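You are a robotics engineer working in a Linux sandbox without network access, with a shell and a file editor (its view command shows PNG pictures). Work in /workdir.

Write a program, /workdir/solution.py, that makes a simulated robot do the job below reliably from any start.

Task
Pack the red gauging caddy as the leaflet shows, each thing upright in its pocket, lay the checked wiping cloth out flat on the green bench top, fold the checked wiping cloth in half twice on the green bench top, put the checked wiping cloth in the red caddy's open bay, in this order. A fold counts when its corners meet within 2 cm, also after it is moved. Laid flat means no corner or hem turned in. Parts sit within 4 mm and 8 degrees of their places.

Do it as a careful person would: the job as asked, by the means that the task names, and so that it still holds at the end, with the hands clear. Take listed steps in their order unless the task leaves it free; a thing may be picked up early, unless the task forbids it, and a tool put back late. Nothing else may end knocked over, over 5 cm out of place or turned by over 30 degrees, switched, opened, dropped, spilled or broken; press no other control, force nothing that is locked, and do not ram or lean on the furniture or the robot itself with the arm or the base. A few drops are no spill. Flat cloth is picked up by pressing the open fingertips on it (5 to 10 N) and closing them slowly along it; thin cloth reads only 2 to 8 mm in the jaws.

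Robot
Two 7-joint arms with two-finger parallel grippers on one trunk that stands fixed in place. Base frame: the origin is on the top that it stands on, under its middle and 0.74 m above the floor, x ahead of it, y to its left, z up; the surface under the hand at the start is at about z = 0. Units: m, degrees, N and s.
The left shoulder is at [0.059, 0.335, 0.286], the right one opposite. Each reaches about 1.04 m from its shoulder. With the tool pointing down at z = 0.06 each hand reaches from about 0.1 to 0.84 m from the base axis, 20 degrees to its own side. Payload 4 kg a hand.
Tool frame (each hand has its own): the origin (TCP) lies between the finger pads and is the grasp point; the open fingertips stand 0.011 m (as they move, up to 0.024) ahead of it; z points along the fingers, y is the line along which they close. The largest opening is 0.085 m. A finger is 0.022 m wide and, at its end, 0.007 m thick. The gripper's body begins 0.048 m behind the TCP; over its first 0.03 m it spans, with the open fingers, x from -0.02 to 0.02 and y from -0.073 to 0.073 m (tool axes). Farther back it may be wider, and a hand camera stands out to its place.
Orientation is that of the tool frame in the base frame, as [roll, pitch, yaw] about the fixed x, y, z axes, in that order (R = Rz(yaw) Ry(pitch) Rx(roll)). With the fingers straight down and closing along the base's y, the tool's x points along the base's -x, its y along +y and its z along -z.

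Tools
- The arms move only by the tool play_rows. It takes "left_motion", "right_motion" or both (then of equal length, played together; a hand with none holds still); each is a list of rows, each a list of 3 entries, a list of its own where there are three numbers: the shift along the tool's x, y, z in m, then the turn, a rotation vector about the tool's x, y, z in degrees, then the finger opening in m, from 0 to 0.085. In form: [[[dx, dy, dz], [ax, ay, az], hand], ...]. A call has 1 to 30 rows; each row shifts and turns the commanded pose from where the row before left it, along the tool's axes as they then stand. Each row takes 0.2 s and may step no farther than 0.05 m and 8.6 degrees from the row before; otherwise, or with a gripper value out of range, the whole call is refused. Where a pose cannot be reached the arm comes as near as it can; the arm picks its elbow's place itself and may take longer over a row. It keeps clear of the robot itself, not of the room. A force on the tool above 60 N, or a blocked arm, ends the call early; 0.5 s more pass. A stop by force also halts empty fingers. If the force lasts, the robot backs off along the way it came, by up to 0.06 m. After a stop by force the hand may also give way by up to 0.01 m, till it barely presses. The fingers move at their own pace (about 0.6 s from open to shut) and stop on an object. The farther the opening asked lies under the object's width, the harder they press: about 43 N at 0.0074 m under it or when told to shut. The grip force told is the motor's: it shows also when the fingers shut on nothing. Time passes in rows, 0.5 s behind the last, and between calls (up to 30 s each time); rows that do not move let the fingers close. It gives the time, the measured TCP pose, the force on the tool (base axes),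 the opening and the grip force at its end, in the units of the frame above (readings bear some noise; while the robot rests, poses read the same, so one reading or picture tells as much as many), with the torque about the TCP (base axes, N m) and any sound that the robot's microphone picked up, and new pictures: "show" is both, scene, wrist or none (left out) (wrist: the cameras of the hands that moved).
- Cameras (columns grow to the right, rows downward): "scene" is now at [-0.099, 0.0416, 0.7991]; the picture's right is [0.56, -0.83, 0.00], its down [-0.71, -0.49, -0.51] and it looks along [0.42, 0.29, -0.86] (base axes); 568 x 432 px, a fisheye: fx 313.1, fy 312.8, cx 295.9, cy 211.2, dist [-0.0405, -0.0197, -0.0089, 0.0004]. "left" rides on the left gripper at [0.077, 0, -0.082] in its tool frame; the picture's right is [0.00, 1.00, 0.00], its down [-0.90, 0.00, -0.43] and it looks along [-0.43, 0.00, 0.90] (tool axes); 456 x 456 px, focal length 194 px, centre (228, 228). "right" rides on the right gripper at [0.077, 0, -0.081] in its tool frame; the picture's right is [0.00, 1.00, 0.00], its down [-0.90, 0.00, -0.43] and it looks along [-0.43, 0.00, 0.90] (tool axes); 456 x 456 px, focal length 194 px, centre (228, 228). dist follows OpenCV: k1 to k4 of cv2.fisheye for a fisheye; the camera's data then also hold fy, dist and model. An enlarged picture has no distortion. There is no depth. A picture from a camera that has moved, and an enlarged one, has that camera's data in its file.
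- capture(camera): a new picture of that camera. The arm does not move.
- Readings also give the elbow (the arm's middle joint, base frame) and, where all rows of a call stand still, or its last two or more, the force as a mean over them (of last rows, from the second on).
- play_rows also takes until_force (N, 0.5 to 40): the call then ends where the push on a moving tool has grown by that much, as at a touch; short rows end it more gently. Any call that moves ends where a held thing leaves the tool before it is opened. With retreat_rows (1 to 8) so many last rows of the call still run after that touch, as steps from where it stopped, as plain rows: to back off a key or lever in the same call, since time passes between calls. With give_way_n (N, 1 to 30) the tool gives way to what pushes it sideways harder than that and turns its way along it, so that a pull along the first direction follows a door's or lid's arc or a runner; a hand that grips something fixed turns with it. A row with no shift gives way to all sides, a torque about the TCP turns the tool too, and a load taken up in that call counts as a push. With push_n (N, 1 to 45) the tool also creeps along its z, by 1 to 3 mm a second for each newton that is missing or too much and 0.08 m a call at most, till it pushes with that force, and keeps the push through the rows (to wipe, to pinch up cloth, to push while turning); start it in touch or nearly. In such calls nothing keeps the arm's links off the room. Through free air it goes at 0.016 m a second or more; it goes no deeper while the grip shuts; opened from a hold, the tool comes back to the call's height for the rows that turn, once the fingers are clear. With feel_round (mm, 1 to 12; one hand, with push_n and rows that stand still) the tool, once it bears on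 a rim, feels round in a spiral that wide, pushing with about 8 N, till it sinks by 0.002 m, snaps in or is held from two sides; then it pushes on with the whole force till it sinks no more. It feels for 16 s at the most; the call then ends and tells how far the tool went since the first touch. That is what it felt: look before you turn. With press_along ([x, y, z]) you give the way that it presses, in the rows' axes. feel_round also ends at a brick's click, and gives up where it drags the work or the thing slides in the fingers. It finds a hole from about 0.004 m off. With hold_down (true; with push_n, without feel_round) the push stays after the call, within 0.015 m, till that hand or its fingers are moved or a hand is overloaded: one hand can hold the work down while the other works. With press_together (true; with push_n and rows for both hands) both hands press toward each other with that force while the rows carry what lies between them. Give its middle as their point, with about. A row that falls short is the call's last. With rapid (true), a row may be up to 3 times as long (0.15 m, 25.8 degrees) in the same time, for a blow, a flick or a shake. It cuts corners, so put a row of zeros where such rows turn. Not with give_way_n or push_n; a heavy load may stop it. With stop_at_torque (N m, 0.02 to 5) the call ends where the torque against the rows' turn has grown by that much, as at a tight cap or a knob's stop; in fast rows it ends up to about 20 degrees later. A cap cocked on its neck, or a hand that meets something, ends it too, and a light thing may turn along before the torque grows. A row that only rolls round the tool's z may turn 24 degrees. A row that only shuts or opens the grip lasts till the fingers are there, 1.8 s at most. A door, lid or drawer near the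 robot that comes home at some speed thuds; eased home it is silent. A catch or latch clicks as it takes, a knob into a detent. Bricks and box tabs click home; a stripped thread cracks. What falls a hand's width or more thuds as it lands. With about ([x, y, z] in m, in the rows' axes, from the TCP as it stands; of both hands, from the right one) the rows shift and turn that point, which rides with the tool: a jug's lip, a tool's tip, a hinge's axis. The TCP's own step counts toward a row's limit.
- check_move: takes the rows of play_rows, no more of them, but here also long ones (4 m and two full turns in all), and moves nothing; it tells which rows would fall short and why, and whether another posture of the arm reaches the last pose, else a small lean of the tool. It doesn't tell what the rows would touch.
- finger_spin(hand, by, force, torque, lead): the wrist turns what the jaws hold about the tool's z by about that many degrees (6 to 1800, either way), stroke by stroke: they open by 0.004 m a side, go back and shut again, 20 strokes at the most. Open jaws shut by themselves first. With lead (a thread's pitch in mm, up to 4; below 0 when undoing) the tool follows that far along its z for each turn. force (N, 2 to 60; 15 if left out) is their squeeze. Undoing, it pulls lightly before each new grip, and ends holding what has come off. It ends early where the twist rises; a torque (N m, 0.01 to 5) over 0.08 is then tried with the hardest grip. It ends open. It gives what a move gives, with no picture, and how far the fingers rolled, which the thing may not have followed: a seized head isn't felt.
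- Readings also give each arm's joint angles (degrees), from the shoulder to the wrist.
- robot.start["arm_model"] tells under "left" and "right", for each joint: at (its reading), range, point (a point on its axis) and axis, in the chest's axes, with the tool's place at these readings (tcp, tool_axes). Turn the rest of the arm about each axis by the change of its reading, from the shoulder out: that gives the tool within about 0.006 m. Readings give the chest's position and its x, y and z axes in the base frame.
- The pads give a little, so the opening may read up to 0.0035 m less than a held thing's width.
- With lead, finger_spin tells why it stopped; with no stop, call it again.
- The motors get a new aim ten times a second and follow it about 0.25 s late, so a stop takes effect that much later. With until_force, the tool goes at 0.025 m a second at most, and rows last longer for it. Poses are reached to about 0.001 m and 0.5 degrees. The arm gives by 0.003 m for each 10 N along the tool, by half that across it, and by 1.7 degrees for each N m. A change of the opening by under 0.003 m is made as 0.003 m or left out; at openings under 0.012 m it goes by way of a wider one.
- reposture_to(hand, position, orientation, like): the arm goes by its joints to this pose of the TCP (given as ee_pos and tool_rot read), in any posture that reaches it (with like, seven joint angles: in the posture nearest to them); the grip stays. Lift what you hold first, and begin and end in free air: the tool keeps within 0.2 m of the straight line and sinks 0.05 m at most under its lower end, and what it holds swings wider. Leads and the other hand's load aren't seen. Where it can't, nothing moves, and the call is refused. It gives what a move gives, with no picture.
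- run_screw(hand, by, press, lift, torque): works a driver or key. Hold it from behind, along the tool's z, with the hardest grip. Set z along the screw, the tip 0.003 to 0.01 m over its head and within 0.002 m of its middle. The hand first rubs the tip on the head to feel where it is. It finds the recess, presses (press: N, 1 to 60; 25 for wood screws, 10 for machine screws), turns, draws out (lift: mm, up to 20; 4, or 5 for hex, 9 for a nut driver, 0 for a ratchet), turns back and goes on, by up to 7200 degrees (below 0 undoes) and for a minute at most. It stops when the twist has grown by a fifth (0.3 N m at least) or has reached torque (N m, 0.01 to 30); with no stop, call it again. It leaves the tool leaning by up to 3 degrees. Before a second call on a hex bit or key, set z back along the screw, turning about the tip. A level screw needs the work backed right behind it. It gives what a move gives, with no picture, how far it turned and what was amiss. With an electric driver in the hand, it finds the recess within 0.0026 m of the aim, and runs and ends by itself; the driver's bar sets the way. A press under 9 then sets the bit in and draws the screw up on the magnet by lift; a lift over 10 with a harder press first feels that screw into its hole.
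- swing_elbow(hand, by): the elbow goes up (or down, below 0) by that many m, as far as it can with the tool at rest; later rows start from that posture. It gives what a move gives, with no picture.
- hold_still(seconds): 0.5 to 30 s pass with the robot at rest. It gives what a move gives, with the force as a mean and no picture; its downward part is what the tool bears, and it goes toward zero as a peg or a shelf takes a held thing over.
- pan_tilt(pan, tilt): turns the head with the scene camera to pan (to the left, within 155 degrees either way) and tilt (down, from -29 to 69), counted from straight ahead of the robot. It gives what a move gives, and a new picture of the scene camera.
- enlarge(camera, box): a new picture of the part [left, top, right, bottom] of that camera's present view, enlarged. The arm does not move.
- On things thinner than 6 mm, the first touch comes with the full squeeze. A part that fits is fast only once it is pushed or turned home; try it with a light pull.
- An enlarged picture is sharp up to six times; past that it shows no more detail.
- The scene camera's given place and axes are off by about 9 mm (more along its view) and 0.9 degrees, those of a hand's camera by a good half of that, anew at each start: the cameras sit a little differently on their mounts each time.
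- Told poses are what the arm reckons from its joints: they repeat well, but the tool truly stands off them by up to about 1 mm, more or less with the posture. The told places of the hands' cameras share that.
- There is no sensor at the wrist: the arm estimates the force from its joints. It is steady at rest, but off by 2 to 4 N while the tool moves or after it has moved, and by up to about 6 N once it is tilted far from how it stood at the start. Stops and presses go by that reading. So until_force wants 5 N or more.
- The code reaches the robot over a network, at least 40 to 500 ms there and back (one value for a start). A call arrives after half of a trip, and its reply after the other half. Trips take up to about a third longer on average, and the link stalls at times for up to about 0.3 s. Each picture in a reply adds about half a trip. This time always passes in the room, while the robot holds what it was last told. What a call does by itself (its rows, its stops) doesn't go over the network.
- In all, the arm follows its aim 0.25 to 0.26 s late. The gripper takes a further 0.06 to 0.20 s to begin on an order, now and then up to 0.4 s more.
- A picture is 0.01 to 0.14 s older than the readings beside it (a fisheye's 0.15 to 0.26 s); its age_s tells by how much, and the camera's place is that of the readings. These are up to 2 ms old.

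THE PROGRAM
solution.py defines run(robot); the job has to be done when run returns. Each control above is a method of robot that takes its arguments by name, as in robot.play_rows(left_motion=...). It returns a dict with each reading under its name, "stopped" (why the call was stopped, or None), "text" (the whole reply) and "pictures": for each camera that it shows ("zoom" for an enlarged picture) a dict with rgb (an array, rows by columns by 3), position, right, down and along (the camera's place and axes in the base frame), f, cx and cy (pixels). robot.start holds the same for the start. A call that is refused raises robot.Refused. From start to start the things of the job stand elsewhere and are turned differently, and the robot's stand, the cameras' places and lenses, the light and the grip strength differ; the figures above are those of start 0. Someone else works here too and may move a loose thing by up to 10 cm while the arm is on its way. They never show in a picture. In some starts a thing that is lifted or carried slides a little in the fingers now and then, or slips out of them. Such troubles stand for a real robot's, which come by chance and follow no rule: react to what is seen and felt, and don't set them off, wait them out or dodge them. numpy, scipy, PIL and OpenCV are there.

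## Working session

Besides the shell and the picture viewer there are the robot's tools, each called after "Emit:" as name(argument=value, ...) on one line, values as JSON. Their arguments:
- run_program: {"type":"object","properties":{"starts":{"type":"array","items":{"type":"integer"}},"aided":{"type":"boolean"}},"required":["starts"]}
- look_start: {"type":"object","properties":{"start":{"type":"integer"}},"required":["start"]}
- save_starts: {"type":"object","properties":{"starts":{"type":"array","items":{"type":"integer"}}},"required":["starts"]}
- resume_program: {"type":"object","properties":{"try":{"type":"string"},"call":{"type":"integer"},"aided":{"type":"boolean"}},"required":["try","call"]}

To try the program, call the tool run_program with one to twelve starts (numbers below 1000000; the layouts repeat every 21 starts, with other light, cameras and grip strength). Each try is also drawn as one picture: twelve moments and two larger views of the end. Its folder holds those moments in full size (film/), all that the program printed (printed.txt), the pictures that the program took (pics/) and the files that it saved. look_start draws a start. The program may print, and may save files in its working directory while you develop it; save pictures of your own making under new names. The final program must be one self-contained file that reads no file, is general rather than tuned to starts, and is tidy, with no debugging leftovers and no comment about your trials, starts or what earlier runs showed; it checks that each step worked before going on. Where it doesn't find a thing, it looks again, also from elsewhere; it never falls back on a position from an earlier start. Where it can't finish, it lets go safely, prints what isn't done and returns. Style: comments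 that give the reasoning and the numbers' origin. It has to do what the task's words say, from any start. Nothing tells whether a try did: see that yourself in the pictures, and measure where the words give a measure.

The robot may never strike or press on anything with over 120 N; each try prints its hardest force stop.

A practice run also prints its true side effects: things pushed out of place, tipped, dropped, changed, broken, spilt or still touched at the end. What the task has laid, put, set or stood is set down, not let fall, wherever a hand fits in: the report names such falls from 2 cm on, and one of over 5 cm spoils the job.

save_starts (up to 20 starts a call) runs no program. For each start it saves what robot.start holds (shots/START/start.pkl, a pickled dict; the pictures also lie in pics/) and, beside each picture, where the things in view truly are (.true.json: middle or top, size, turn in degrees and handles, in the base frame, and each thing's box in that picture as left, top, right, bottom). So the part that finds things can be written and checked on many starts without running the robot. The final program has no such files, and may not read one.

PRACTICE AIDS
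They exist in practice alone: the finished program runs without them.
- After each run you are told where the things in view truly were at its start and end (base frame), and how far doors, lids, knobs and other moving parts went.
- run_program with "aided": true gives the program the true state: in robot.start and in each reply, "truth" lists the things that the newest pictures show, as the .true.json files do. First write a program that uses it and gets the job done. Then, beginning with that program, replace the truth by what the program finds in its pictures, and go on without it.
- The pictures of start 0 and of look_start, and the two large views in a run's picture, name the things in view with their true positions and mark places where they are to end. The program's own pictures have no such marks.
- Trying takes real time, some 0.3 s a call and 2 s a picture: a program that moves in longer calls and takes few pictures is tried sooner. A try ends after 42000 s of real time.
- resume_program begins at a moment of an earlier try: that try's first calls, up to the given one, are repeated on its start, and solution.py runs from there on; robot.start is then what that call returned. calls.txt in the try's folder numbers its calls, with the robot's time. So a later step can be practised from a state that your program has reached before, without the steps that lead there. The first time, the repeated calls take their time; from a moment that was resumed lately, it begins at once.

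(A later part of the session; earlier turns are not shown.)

```bash
cd /workdir && sed -n 330,610p src/p3.py
```

```text
    def pose(self, foot, heading):
        """The thing's axis crosses the pads' middle line 0.01 from their tips."""
        rot = attitude(heading, towards(heading) * self.tilt)
        height = self.tip - 0.01 * rot[2, 2] + 0.011 * abs(rot[2, 0])
        return foot + UP * height + rot[:, 2] * (0.01 - fingertip(self.width)), rot

    def approach(self, thing, heading):
        """The TCP's places for the last look, just over the thing, and at the grip."""
        point, rot = self.pose(thing.place.at, heading)
        over = point + UP * (thing.kind.height + 0.01 - self.tip)
        back = (max(0.125, thing.kind.height + 0.045) - self.tip) / rot[2, 2]
        return [point + rot[:, 2] * back, over, point], rot

    def loaded_balls(self, kind):
        """The hand's balls with those of the thing that it holds."""
        point, rot = self.pose(np.zeros(3), 0)
        radius = kind.tiers[0][0]
        load = np.vstack([rings((radius, z))[::3] for z in np.linspace(0, kind.height, 4)])
        return np.vstack([hand_balls(self.width), np.column_stack([(load - point) @ rot, np.zeros(len(load))])])


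def crowding(hand, point):
    """How far the straight arm to a point comes within 0.15 of the head's pole."""
    start, line = flat(SHOULDER[hand]), flat(point - SHOULDER[hand])
    nearest = start + line * np.clip((POLE_AXIS - start) @ line / (line @ line), 0, 1)
    return max(0.0, 0.15 - length(nearest - POLE_AXIS))


class Packer(Worker):
    """Puts the things into their pockets, in the leaflet's order."""

    def seat(self, step):
        """Where the foot of that step's thing belongs."""
        return self.room.caddy.world(flat(POCKETS[step][1]) + UP * POCKET_FLOOR)

    def rate(self, grip, headings, stations, balls, **options):
        """The clearance at each heading, or -1 where the arm cannot follow."""
        ways = [stations(heading) for heading in headings]
        rots = np.array([rot for _, rot in ways])
        gaps = np.min([self.room.clearance(points, rots, balls, **options)
                       for points in zip(*[points for points, _ in ways])], 0)
        fine = [all(in_reach(grip.hand, point, rot) and 30 < wrist_turn(grip.hand, point, heading) < 330
                    for point in points) for (points, rot), heading in zip(ways, headings)]
        return np.where(fine, gaps, -1.0)

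    def taking_gaps(self, thing, grip, headings):
        return self.rate(grip, headings, lambda heading: grip.approach(thing, heading),
                         hand_balls(grip.opening), but=thing)

    def grips(self, thing, step):
        """The ways to move a thing to its pocket. Clearance counts up to 0.012;
        beyond that an upright hand, a free arm and short moves decide."""
        kind, seat, found = thing.kind, self.seat(step), []
        for hand, (rank, (tip, width)), tilt in itertools.product(HANDS, enumerate(kind.grips), TILTS):
            grip = Grip(hand, tip, width, 0.004, tilt)
            takes = puts = np.arange(0.0, 360.0, 15.0)
            if not kind.round:
                square = np.array([90, 270] if width < SLOT_LENGTH / 2 else [0, 180])
                takes, puts = thing.place.yaw + square, self.room.caddy.yaw + square

            def lowering(heading):
                point, rot = grip.pose(seat, heading)
                return [point + UP * CARRY_HEIGHT, point], rot

            # The fingertips end just over the block by design, so it is left out.
            put = self.rate(grip, puts, lowering, hand_balls(grip.opening), but=thing, caddy=False)
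            turns = [np.array([wrist_turn(hand, at, heading) for heading in headings])
                     for at, headings in ((thing.place.at, takes), (seat, puts))]
            parked = self.rig.is_at(hand, self.parking(hand)[0], 0.02)
            cost = (0.002 * rank + 0.0001 * abs(tilt) + 0.002 * parked + 0.1 * crowding(hand, thing.place.at)
                    + 0.00001 * (abs(turns[0][:, None] - turns[1][None]) + abs(turns[0][:, None] - 180)))
            for slack in (0.007, 0.004) if put.max() > 0 else ():
                gaps = np.minimum(self.taking_gaps(thing, Grip(hand, tip, width, slack, tilt), takes)[:, None], put)
                merit = np.where(gaps > 0.001, np.minimum(gaps, 0.012) + slack / 2 - cost, -1)
                for _ in range(2):
                    i, j = np.unravel_index(merit.argmax(), merit.shape)
                    if merit[i, j] > -1:
                        found.append(Grip(hand, tip, width, slack, tilt, takes[i], puts[j], merit[i, j]))
                    merit[abs(wrap(takes - takes[i])) < 50] = -1
        return found

    def carrying(self, thing, grip, start, foot, heading):
        """The way from a pose to where the held thing hangs over a place."""
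        goal = grip.pose(flat(foot) + UP * CARRY_HEIGHT, heading)
        return self.room.route(grip.hand, start, goal, grip.loaded_balls(thing.kind), but=thing)

    def arm_agrees(self, thing, grip, step):
        """Whether the robot confirms the whole move, with 0.012 to spare toward its trunk."""
        rig, seat = self.rig, self.seat(step)
        points, rot = grip.approach(thing, grip.taking)
        lifted = points[-1] + UP * CARRY_HEIGHT
        way = self.room.route(grip.hand, rig.pose(grip.hand), (points[0], rot), hand_balls(OPEN))[::2]
        way += [(point, rot, None) for point in points + [lifted + unit(flat(POLE_AXIS - lifted)) * 0.012]]
        way += self.carrying(thing, grip, (lifted, rot), seat, grip.putting)[::2]
        return rig.can_follow(grip.hand, way + [(*grip.pose(seat, grip.putting), None)])

    def plan(self, step, failed):
        """The thing and the best grip for a step, unlike those that have failed."""
        options = [(thing, grip) for thing in self.room.things
                   if thing.kind is POCKETS[step][0] and not thing.packed for grip in self.grips(thing, step)]
        options.sort(key=lambda option: -option[1].merit)
        refused = list(failed)
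        for hand in dict.fromkeys(grip.hand for _, grip in options):
            self.park(OTHER[hand])
            if self.rig.is_twisted(hand):
                self.park(hand)
            for thing, grip in options:
                if grip.hand == hand and not any(map(grip.resembles, refused)):
                    if self.arm_agrees(thing, grip, step):
                        return thing, grip
                    refused.append(grip)
        return None, None

    def confirm(self, thing, grip):
        """Look down from the hand: update the things around, and measure this one."""
        rig = self.rig
        wide = rig.look(grip.hand)
        view = TopView(wide, thing.place.at, 0.22, 0.001)
        self.observe(view, 0.8)
        if thing in self.room.things:
            close = rig.look_closely(grip.hand, wide, thing.place.world(rings((0.04, 0), (0.03, thing.kind.height))))
            middle = view.points(view.cells(thing.place.at + UP * thing.kind.height * 0.7))
            for place, share in self.spot(TopView(close, middle, 0.11, 0.0004), thing.kind):
                if share > 0.68 and length(place.at - thing.place.at) < 0.02:
                    thing.place = place
                    if not thing.kind.round:
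                        grip.taking += wrap(4 * (place.yaw - grip.taking)) / 4
                    return True
        return False

    def holds(self, grip):
        """The pads give by up to 0.0035; empty jaws would close by the whole squeeze."""
        return -0.005 < self.rig.width(grip.hand) - grip.width < 0.003

    def take(self, thing, grip):
        rig, hand = self.rig, grip.hand
        (_, over, point), rot = grip.approach(thing, grip.taking)
        rig.move(hand, [(over + UP * 0.01, rot, grip.opening), (over, rot, None), (over, rot, None)])
        rig.move(hand, [(point, rot, None)], step=0.02, until_force=6.0)
        if rig.is_at(hand, point, 0.004):
            rig.jaws(hand, [grip.width + 0.003, grip.width - SQUEEZE, grip.width - SQUEEZE])
            if self.holds(grip):
                rig.move(hand, [(point + UP * 0.03, rot, None), (point + UP * CARRY_HEIGHT, rot, None)], step=0.025)
                return True
            rig.jaws(hand, [grip.opening] * 3)
        rig.rise(hand, over[2] + 0.03)
        return False

    def carry(self, thing, grip, foot, heading):
        """Bring the held thing over a place. A slide in the fingers may stop the
        move as a slip does; the jaws' width tells which it was."""
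        rig, hand = self.rig, grip.hand
        for _ in range(3):
            if not self.holds(grip):
                return False
            way = self.carrying(thing, grip, rig.pose(hand), foot, heading)
            if not rig.move(hand, way, step=0.04):
                return self.holds(grip) and rig.is_at(hand, way[-1][0], 0.01)
        return False

    def see_caddy(self, hand, span):
        """Measure the caddy's place anew from where the hand is; False if it is not there."""
        rig, room = self.rig, self.room
        around = room.caddy.world(BLOCK_MIDDLE + patch((-0.1, 0.1), (-0.08, 0.08), 0, 2))
        filled = sum(thing.packed for thing in room.things)
        caddy, agreeing = locate_caddy(rig.look_closely(hand, rig.look(hand), around), room.caddy, filled, span)
        # One picture is good to about 0.0015, so a smaller shift is no news.
        if agreeing > 0.25 and length(caddy.world(BLOCK_MIDDLE) - room.caddy.world(BLOCK_MIDDLE)) > 0.002:
            room.move_caddy(caddy)
        return agreeing > 0.25

    def find_again(self):
        """After a mishap: the caddy and every loose thing, afresh."""
        room = self.room
        for hand in HANDS:
            self.park(hand)
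        caddy = find_caddy(TopView(self.rig.look("scene"), room.caddy.at, 0.4, 0.0025))
        if caddy and length(caddy.world(BLOCK_MIDDLE) - room.caddy.world(BLOCK_MIDDLE)) > 0.015:
            room.move_caddy(caddy)
            self.travel("left", *self.viewpoint("left", caddy.world(BLOCK_MIDDLE), 0.27), OPEN)
            self.see_caddy("left", 0.03)
        self.survey()

    def put_in(self, grip, step):
        """Lower the thing until it bears. The pockets have under 0.0005 of play, so
        where it lands on the rim the hand feels for the hole."""
        rig, hand = self.rig, grip.hand
        point, rot = grip.pose(self.seat(step), grip.putting)
        depth = BLOCK_TOP - POCKET_FLOOR

        def is_in():
            return rig.pose(hand)[0][2] - point[2] < depth / 2

        rig.move(hand, [(point + UP * (depth + 0.02), rot, None)], step=0.025)
        rig.move(hand, [(point - UP * 0.005, rot, None)], step=0.02, until_force=6.0)
        for spiral in (4, 8):
            if not is_in() and self.holds(grip):
                rig.jaws(hand, [rig.asked[hand]] * 3, push_n=12, feel_round=spiral,
                         press_along=(rot.T @ -UP).tolist())
        return is_in()

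    def let_go(self, grip, kind):
        rig, hand = self.rig, grip.hand
        rig.jaws(hand, [grip.width + 0.008] * 3)
        point, rot = rig.pose(hand)
        clear = point + UP * (kind.height - grip.tip + 0.015)
        rig.move(hand, [(clear, rot, None), (clear + UP * 0.05, rot, OPEN)], step=0.025)

    def put_back(self, thing, grip):
        """Stand a thing that is still held where it was taken, or as near as the arm
        gets, and free the hand."""
        rig, hand = self.rig, grip.hand
        level = grip.pose(thing.place.at, grip.taking)[0][2]
        if self.holds(grip):
            rig.rise(hand, level + CARRY_HEIGHT)
            self.carry(thing, grip, thing.place.at, grip.taking)
        if self.holds(grip):
            rig.move(hand, [(flat(rig.pose(hand)[0]) + UP * (level - 0.005), None, None)], step=0.02, until_force=6.0)
        self.let_go(grip, thing.kind)

    def is_seated(self, hand, step):
        """Whether the step's thing shows at its pocket's place, sunk to the floor."""
        rig, kind, seat = self.rig, POCKETS[step][0], self.seat(step)
        close = rig.look_closely(hand, rig.look(hand), seat + rings((0.04, 0.03), (0.03, kind.height)))
        return any(share > 0.55 and length(place.at - seat) < 0.008 for place, share
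                   in sightings(TopView(close, seat, 0.13, 0.0005, BLOCK_TOP), kind, POCKET_FLOOR, BLOCK_TOP))

    def move_thing(self, thing, grip, step, insist):
        """From over the measured thing to its pocket. False where it must be tried anew."""
        if not self.take(thing, grip):
            return False
        if not (self.carry(thing, grip, self.seat(step), grip.putting)
                and (self.see_caddy(grip.hand, 0.015) or insist) and self.put_in(grip, step)):
            self.put_back(thing, grip)
            return False
        self.let_go(grip, thing.kind)
        thing.place, thing.packed = Place(self.seat(step), self.room.caddy.yaw), True
        for turn in (180, 100, 260):
            if self.is_seated(grip.hand, step):
                return True
            self.travel(grip.hand, *self.viewpoint(grip.hand, thing.place.at, 0.3, turn), OPEN)
        self.room.things.remove(thing)
        return False

    def pack_step(self, step):
        failed, mishaps = [], 0
        for _ in range(8):
            thing, grip = self.plan(step, failed)
            if thing is None:
                failed = []
                self.find_again()
                continue
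            (lookout, _, _), rot = grip.approach(thing, grip.taking)
            self.travel(grip.hand, lookout, rot, OPEN)
            planned = thing.place.at
            if not self.confirm(thing, grip):
                # If it has been moved but is still in view, it is known anew by now.
                if thing in self.room.things:
                    failed.append(grip)
                    self.survey()
            elif length(thing.place.at - planned) < 0.015:
                if self.taking_gaps(thing, grip, [grip.taking])[0] < 0.001 or not self.arm_agrees(thing, grip, step):
                    failed.append(grip)
                elif self.move_thing(thing, grip, step, insist=mishaps > 0):
                    return
                else:
                    mishaps += 1
                    failed += [grip] * (mishaps > 1)
                    self.find_again()
        raise GiveUp("the %s is not in its pocket" % POCKETS[step][0].name)

    def pack(self):
        self.survey()
        for step in range(len(POCKETS)):
            self.pack_step(step)
```

```bash
cd /workdir && cat src/p4.py src/p5.py
```

```text
# ---------------------------------------------------------------- seeing the cloth

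# The cloth is a square with eight checks to a side. Of two opposite hems one runs
# along the outer edge of a blue stripe, whose middle lies STRIPE from it.
SIDE, CHECK, STRIPE = 0.316, 0.0395, 0.0065
CORNERS = np.array([[1, 1, 0], [-1, 1, 0], [-1, -1, 0], [1, -1, 0]])
# Its outline when flat, folded once and folded twice.
SHEET, STRIP, PACKET = (SIDE, SIDE), (SIDE, 0.163), (0.163, 0.163)


def mirrored(vectors, along):
    """Level vectors mirrored about a direction."""
    normal = left_of(along)
    return vectors - 2 * np.multiply.outer(vectors @ normal, normal)


def match_checks(view, guess, points, sides, face=1):
    """Where a part of the cloth lies, by its checks, and how well they agree (up to 1).
    The points count from a corner or a hem's middle; face is -1 for the back."""
    wave = np.cos(2 * np.pi * (points[:, :2] + sides * STRIPE) / CHECK).sum(1)

    def score(place):
        warm = view.read(view.warm, place.world(points * [1, face, 1]))
        return -np.corrcoef(wave, warm)[0, 1] if warm.std() > 0 else 0.0

    # A wider search could lock on to the next check.
    shifts = np.arange(-0.012, 0.013, 0.006)
    starts = [guess.moved(change) for change in itertools.product(shifts, shifts, (-6, 0, 6))]
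    return climb(score, max(starts, key=score), 0.003, 0.0003)


@dataclass
class Flap:
    """A corner that is turned in: where its tip lies and where it belongs, and at
    both places the directions of its longer and its shorter hem."""
    tip: np.ndarray
    hems: np.ndarray
    home: np.ndarray
    home_hems: np.ndarray

    @property
    def reach(self):
        return length(self.home - self.tip)


class ClothView(TopView):
    """A view of the cloth from above. Its outline is traced only where it borders
    on the bench top: the floor and the leaflet are too like it in colour."""

    def __init__(self, picture, centre, room, half=0.3, cell=0.001):
        super().__init__(picture, centre, half, cell, height=0.003)
        self.bench_top = room.bench
        box = block(CADDY_SIZE) + 0.003 * np.sign(block(CADDY_SIZE))
        hidden = self.silhouette(room.caddy.world(box)) | self.grown(self.silhouette(room.leaflet.world(LEAFLET)), 0.02)
        # Where an over-exposed picture clips the bench's green, its red is still under the cloth's.
        red, green, _ = np.moveaxis(cv2.GaussianBlur(self.rgb, (0, 0), 1.0), -1, 0)
        lit = self.seen & (self.warm < 0.15) & (self.light > -1.3)
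        self.top = lit & np.where(green > 249, red < 247, self.green > 0.065)
        plain = lit & ~self.top & ~hidden
        plain &= self.grid @ room.bench.v < room.bench.edge - 0.003
        self.blue = -self.warm
        self.mask = np.zeros_like(plain)
        # The cloth is the patch with stripes, which make its blueness vary.
        for blob in self.blobs(self.opened(self.closed(plain, 0.003), 0.008), 0.004):
            inside = cv2.fillPoly(np.zeros(plain.shape, np.uint8), [blob.astype(np.int32)], 1) > 0
            if self.blue[inside].std() > 0.04:
                self.mask = ndimage.binary_fill_holes(self.closed(plain & self.grown(inside, 0.008), 0.014))
                break
        self.area = self.mask.sum() * cell ** 2
        self.outline = flat(self.grid[self.mask & self.grown(self.top, 2 * cell)])
        self.middle = flat(self.grid[self.mask].mean(0)) if self.area else None

    def bench_edge(self):
        """Where the green ends toward the free edge, in this view, or None."""
        bench, steps = self.bench_top, np.arange(-0.03, 0.03, self.cell)
        middle = self.grid.mean((0, 1)) @ bench.u
        lines = np.array([bench.at(middle + u, bench.edge) + np.outer(steps, bench.v)
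                          for u in np.arange(-0.2, 0.2, 0.005)])
        green = self.read(self.top, lines)
        clean = (self.read(self.seen, lines).min(1) > 0.5) & (green[:, :8].min(1) > 0.5) & (green[:, -8:].max(1) < 0.5)
        return bench.edge + steps[0] + np.median(green[clean].sum(1) - 0.5) * self.cell if clean.sum() > 10 else None

    def beyond(self, place, size):
        """How far each point of the outline lies outside a rectangle."""
        return (abs(place.local(self.outline))[:, :2] - np.array(size) / 2).max(1)

    def rectangle(self, size, yaws):
        """The rectangle that holds the whole outline and has most of it on its sides."""
        def score(place):
            out = self.beyond(place, size)
            return np.mean(1 / (1 + (out / 0.003) ** 2) - np.clip(out - 0.003, 0, 0.03) * 100)

        starts = []
        for yaw in yaws:
            local = (self.outline @ yawed(yaw))[:, :2]
            ends = np.array([local.min(0) + np.array(size) / 2, local.max(0) - np.array(size) / 2])
            starts += [Place(yawed(yaw) @ [x, y, 0], yaw) for x in ends[:, 0] for y in ends[:, 1]]
        return climb(score, max(starts, key=score), 0.004, 0.0005)[0]

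    def sheet(self):
        """Where the cloth would lie if it were flat. Wrinkles draw it together, so
        the square is centred on it where it nearly spans the square."""
        place = self.rectangle(SHEET, self.bench_top.yaw + np.arange(-25, 65, 3))
        low, high = np.percentile(place.local(self.outline), (0.3, 99.7), axis=0)
        return Place(place.world(np.where(high - low > SIDE - 0.04, (low + high) / 2, 0)), place.yaw)

    def shortfalls(self, place, size):
        """How far the cloth stays from each corner of a rectangle, less what the
        corner juts over the bench's edge."""
        cloth, corners = flat(self.grid[self.mask]), place.world(CORNERS * [*size, 0] / 2)
        jutting = np.maximum(corners @ self.bench_top.v - self.bench_top.edge + 0.003, 0)
        return np.array([np.linalg.norm(cloth - corner, axis=1).min() for corner in corners]) - jutting

    def fills(self, place, size):
        """Whether the cloth has this rectangle's shape, to within the 0.02 that a fold allows."""
        return self.shortfalls(place, size).max() < 0.022 and np.percentile(self.beyond(place, size), 98) < 0.012

    def blue_sides(self, sheet):
        """For the sheet's x and y, 1 if the hem on the plus side is the blue one, else -1."""
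        local, sides = sheet.local(self.outline), []
        depths = 0.002 + np.arange(20) * CHECK / 20
        for axis in np.eye(3)[:2]:
            on_hem = abs(local @ axis) > SIDE / 2 - 0.015
            inward = -np.outer(np.sign(local[on_hem] @ axis), depths)
            blue = self.read(self.blue, sheet.world(local[on_hem, None] + inward[..., None] * axis))
            sides.append(1 if (blue * np.sin(2 * np.pi * inward / CHECK)).sum() < 0 else -1)
        return np.array(sides)

    def flaps(self, sheet):
        """The corners that are turned in. Each lies mirrored about the crease that
        cuts it off the sheet's square, and its own checks then tell exactly where."""
        sides, found = self.blue_sides(sheet), []
        ends = flat(cv2.approxPolyDP(hull(self.outline[:, :2] * 1000), 6, True)[:, 0]) / 1000
        edges = np.linspace(ends, np.roll(ends, 1, 0), 12)[1:-1]
        for corner in CORNERS[self.shortfalls(sheet, SHEET) > 0.022]:
            home = sheet.world(corner * SIDE / 2)
            crease = edges[:, np.linalg.norm(edges - home, axis=2).min(0).argmin()]
            on, along = crease[0], unit(crease[-1] - crease[0])
            outward = left_of(along) * np.sign((home - on) @ left_of(along))
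            tip = Place(on + mirrored(home - on, along) + UP * 0.006, bearing(mirrored(towards(sheet.yaw), along)))
            points = patch((0.004, 0.1), (0.004, 0.1), 0, 24) * -corner
            points = points[(Place(home, sheet.yaw).world(points) - on) @ outward > 0.015]
            if len(points) > 60:
                better, agreement = match_checks(self, tip, points, sides, -1)
                tip = better if agreement > 0.5 else tip
            hems = np.array(sorted(np.diag(-corner)[:2], key=lambda hem: abs(yawed(sheet.yaw) @ hem @ outward)))
            found.append(Flap(flat(tip.at), (hems * [1, -1, 1]) @ yawed(tip.yaw).T, home, hems @ yawed(sheet.yaw).T))
        return sorted(found, key=lambda flap: -flap.reach)


# ---------------------------------------------------------------- laying the cloth flat

def fingers_at(point, rot, opening=0.0):
    """The TCP that puts the fingertips at a point, their lower edge at its height.
    They are 0.022 wide."""
    return point - rot[:, 2] * fingertip(opening) + UP * 0.011 * abs(rot[2, 0])


def heading_across(point, line, wish=180):
    """The left hand's heading with the jaws closing along a line; of the two,
    the one whose last joint stands nearer to `wish`."""
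    return min((bearing(line) - 90, bearing(line) + 90), key=lambda h: abs(wrist_turn("left", point, h) - wish))


ONE_RIDGE = (0.0012, 0.0045)  # what the jaws read on one pinched-up layer


class Spreader(Worker):
    """Finds the cloth and lays it flat, with the left hand: the right one reaches
    only the cloth's nearest hem."""

    def spot_at(self, beyond, inside, height=0.0):
        """A point that far beyond the caddy and that far inside the bench's free edge."""
        bench = self.room.bench
        return bench.at(self.room.caddy.at @ bench.u + CADDY_SIZE[0] / 2 + beyond, bench.edge - inside, height)

    def look_down(self, centre, turn=0):
        """A view from 0.4 above. The picture's short way lies along the bench, and
        its free part's middle is 0.043 beside the camera's aim."""
        rig, heading = self.rig, self.room.bench.yaw + 195 + turn
        turn = wrist_turn("left", centre, heading)
        self.travel("left", *self.viewpoint("left", centre + towards(heading) * 0.043, 0.4, turn), OPEN)
        return ClothView(rig.look_closely("left", rig.look("left"), centre + rings((0.24, 0))), centre, self.room)

    def see_cloth(self, centre):
        """A view with the cloth in its middle. Where it is not near the expected
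        place, the hand turns, and then searches the bench's free side."""
        places = [centre, centre] + [self.spot_at(beyond, 0.2) for beyond in (0.2, 0.4, -0.45)]
        for centre, turn in zip(places, (0, -40, 0, 0, 0)):
            view = self.look_down(centre, turn)
            if view.area and length(view.middle - centre) > 0.05:
                view = self.look_down(view.middle)
            if len(view.outline) > 200:
                edge = view.bench_edge()
                self.room.bench.edge = self.room.bench.edge if edge is None else edge
                return view
        raise GiveUp("the cloth was not found")

    def land(self, hand, point, rot, opening):
        """Set the open fingertips down on the cloth until they bear with 5 N."""
        if not self.travel(hand, fingers_at(flat(point) + UP * 0.05, rot, opening), rot, opening):
            raise GiveUp("the cloth is out of the %s hand's reach" % hand)
        self.rig.move(hand, [(fingers_at(flat(point) + UP * 0.009, rot, opening), rot, None)])
        self.rig.move(hand, [(fingers_at(flat(point) - UP * 0.006, rot, opening), rot, None)], until_force=5.0)

    def pinch(self, hand, point, rot, opening):
        """Press the fingertips on the cloth and shut them slowly; gives what they read."""
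        self.land(hand, point, rot, opening)
        self.rig.jaws(hand, [opening, *np.arange(opening, 0.011, -0.009), 0], push_n=6,
                      press_along=(rot.T @ -UP).tolist())
        return self.rig.width(hand)

    def unpinch(self, hand):
        """Cloth clings to jaws that open by less than 0.035."""
        self.rig.jaws(hand, [0.04] * 3)
        self.rig.move(hand, [(self.rig.pose(hand)[0] + UP * 0.05, None, None)], step=0.015)

    def slide(self, point, line, legs, opening=OPEN):
        """Press both fingertips on the cloth, along a line, and take it through
        legs of a place and a turn. It clings to the pads more than to the bench."""
        heading = heading_across(point, line, 180 - legs[-1][1] / 2)
        self.land("left", point, attitude(heading), opening)
        height = self.rig.pose("left")[0][2]
        self.rig.move("left", [(flat(place) + UP * height, attitude(heading + turn), None) for place, turn in legs],
                      step=0.01, turn=5, push_n=7)
        self.rig.rise("left", height + 0.055)

    def smooth(self, point, outward):
        """One fingertip pins the cloth while the other wipes outward as the jaws open."""
        rig = self.rig
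        rot = attitude(heading_across(point, outward, wrist_turn("left", point, heading_and_lean(rig.pose("left")[1])[0])))
        self.land("left", point + outward * 0.006, rot, 0.012)
        level = rig.pose("left")[0][2] - fingertip(0.012)
        way = [(flat(point) + outward * opening / 2 + UP * (level + fingertip(opening)), rot, opening)
               for opening in np.linspace(0.012, 0.07, 9)[1:]]
        rig.move("left", way + way[-1:], push_n=5)
        rig.rise("left", way[-1][0][2] + 0.04)

    def turn_back(self, flap, attempt):
        """Pinch a large flap up by its tip and lay it back where it belongs. So near
        the tip, with one finger just off its long hem, the layer under it stays."""
        rig = self.rig
        along, across, opening = ((0.012, 0.014, 0.032), (0.012, 0.012, 0.03), (0.014, 0.016, 0.036))[attempt % 3]
        (long, short), (home_long, home_short) = flap.hems, flap.home_hems
        point = flap.tip + long * along + short * across
        turn = wrap(bearing(home_long) - bearing(long))
        heading = heading_across(point, short, 180 - turn / 2)
        self.pinch("left", point, attitude(heading), opening)
        rig.move("left", [(point + UP * 0.06 + unit(flap.home - flap.tip) * 0.012 + long * 0.005, None, None)], step=0.02)
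        if not ONE_RIDGE[0] < rig.width("left") < ONE_RIDGE[1]:
            rig.move("left", [(point + UP * 0.03, None, None)], step=0.02)
            return self.unpinch("left")
        # A low arc, with the long hem a little slack, that ends 0.03 too far across
        # it: a taut or upright hem would stay turned in as a narrow strip.
        goal = flap.home + home_long * (along + 0.006) + home_short * (across + opening / 2 - 0.03)
        way = []
        for share in np.linspace(0.2, 1, 9):
            gone = (1 - np.cos(np.pi * share)) / 2
            height = 0.325 * length(flap.home - point) * abs(np.sin(np.pi * share)) ** 0.8 + 0.002 + 0.006 * gone
            rot = attitude(heading + turn * share)
            way.append((fingers_at(point + (goal - point) * gone + UP * height, rot), rot, None))
        rig.move("left", way, step=0.02)
        self.unpinch("left")
        self.smooth(goal + home_short * 0.04, -home_short)

    def brush_out(self, flap, attempt):
        """Brush a small flap open with the shut fingers, which pass just over the flat
        cloth, from on the flap; or else lower, and from behind its tip."""
        outward = unit(flap.home - flap.tip)
        start, height = flap.tip - outward * 0.015, 0.0055
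        if attempt == 0:
            start, height = flap.tip + unit(flap.hems.sum(0)) * 0.02 + outward * max(0, flap.reach / 2 - 0.065), 0.008
        rot = attitude(heading_across(start, outward))
        begin, end = (fingers_at(point + UP * height, rot) for point in (start, flap.home + outward * 0.012))
        self.travel("left", begin + UP * 0.04, rot, 0.0)
        self.rig.move("left", [(begin, rot, None)])
        self.rig.move("left", [(end, rot, None), (end + UP * 0.04, rot, None)], step=0.015)

    def spread(self):
        """Open the turned-in corners, the largest first, at a spot with room all round."""
        spot, yaw = self.spot_at(0.234, 0.19), self.room.bench.yaw + 22
        centre, pinched, brushed, pointed = spot, 0, 0, None
        for _ in range(12):
            view = self.see_cloth(centre)
            sheet = view.sheet()
            flaps, centre = view.flaps(sheet), sheet.at
            if not flaps:
                break
            large = flaps[0].reach > 0.19
            if length(sheet.at - spot) > (0.02 if large else 0.07) or large and abs(yaw - sheet.yaw) > 6:
                # The fingers press along the diagonal without flaps. The cloth lags in a turn.
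                lag = np.clip(0.4 * (yaw - sheet.yaw), -6, 6)
                line = left_of(unit(flaps[0].home - sheet.at))
                self.slide(sheet.at, line, [(spot, (yaw - sheet.yaw + lag) * large)])
                centre = spot
            elif large:
                self.turn_back(flaps[0], pinched)
                pinched, pointed = pinched + 1, flaps[0].home + flaps[0].home_hems[0] * SIDE
            else:
                self.brush_out(flaps[0], brushed)
                brushed += 1
        else:
            raise GiveUp("the cloth does not lie flat")
        if pointed is not None:
            # The crease has left wrinkles at its pointed end; a short tow draws them out.
            corner = min(sheet.world(CORNERS * SIDE / 2), key=lambda corner: length(corner - pointed))
            outward = unit(corner - sheet.at)
            self.slide(corner - outward * 0.056, left_of(outward), [(corner - outward * 0.031, 0)], 0.04)
            view = self.see_cloth(sheet.at)
        return view
```

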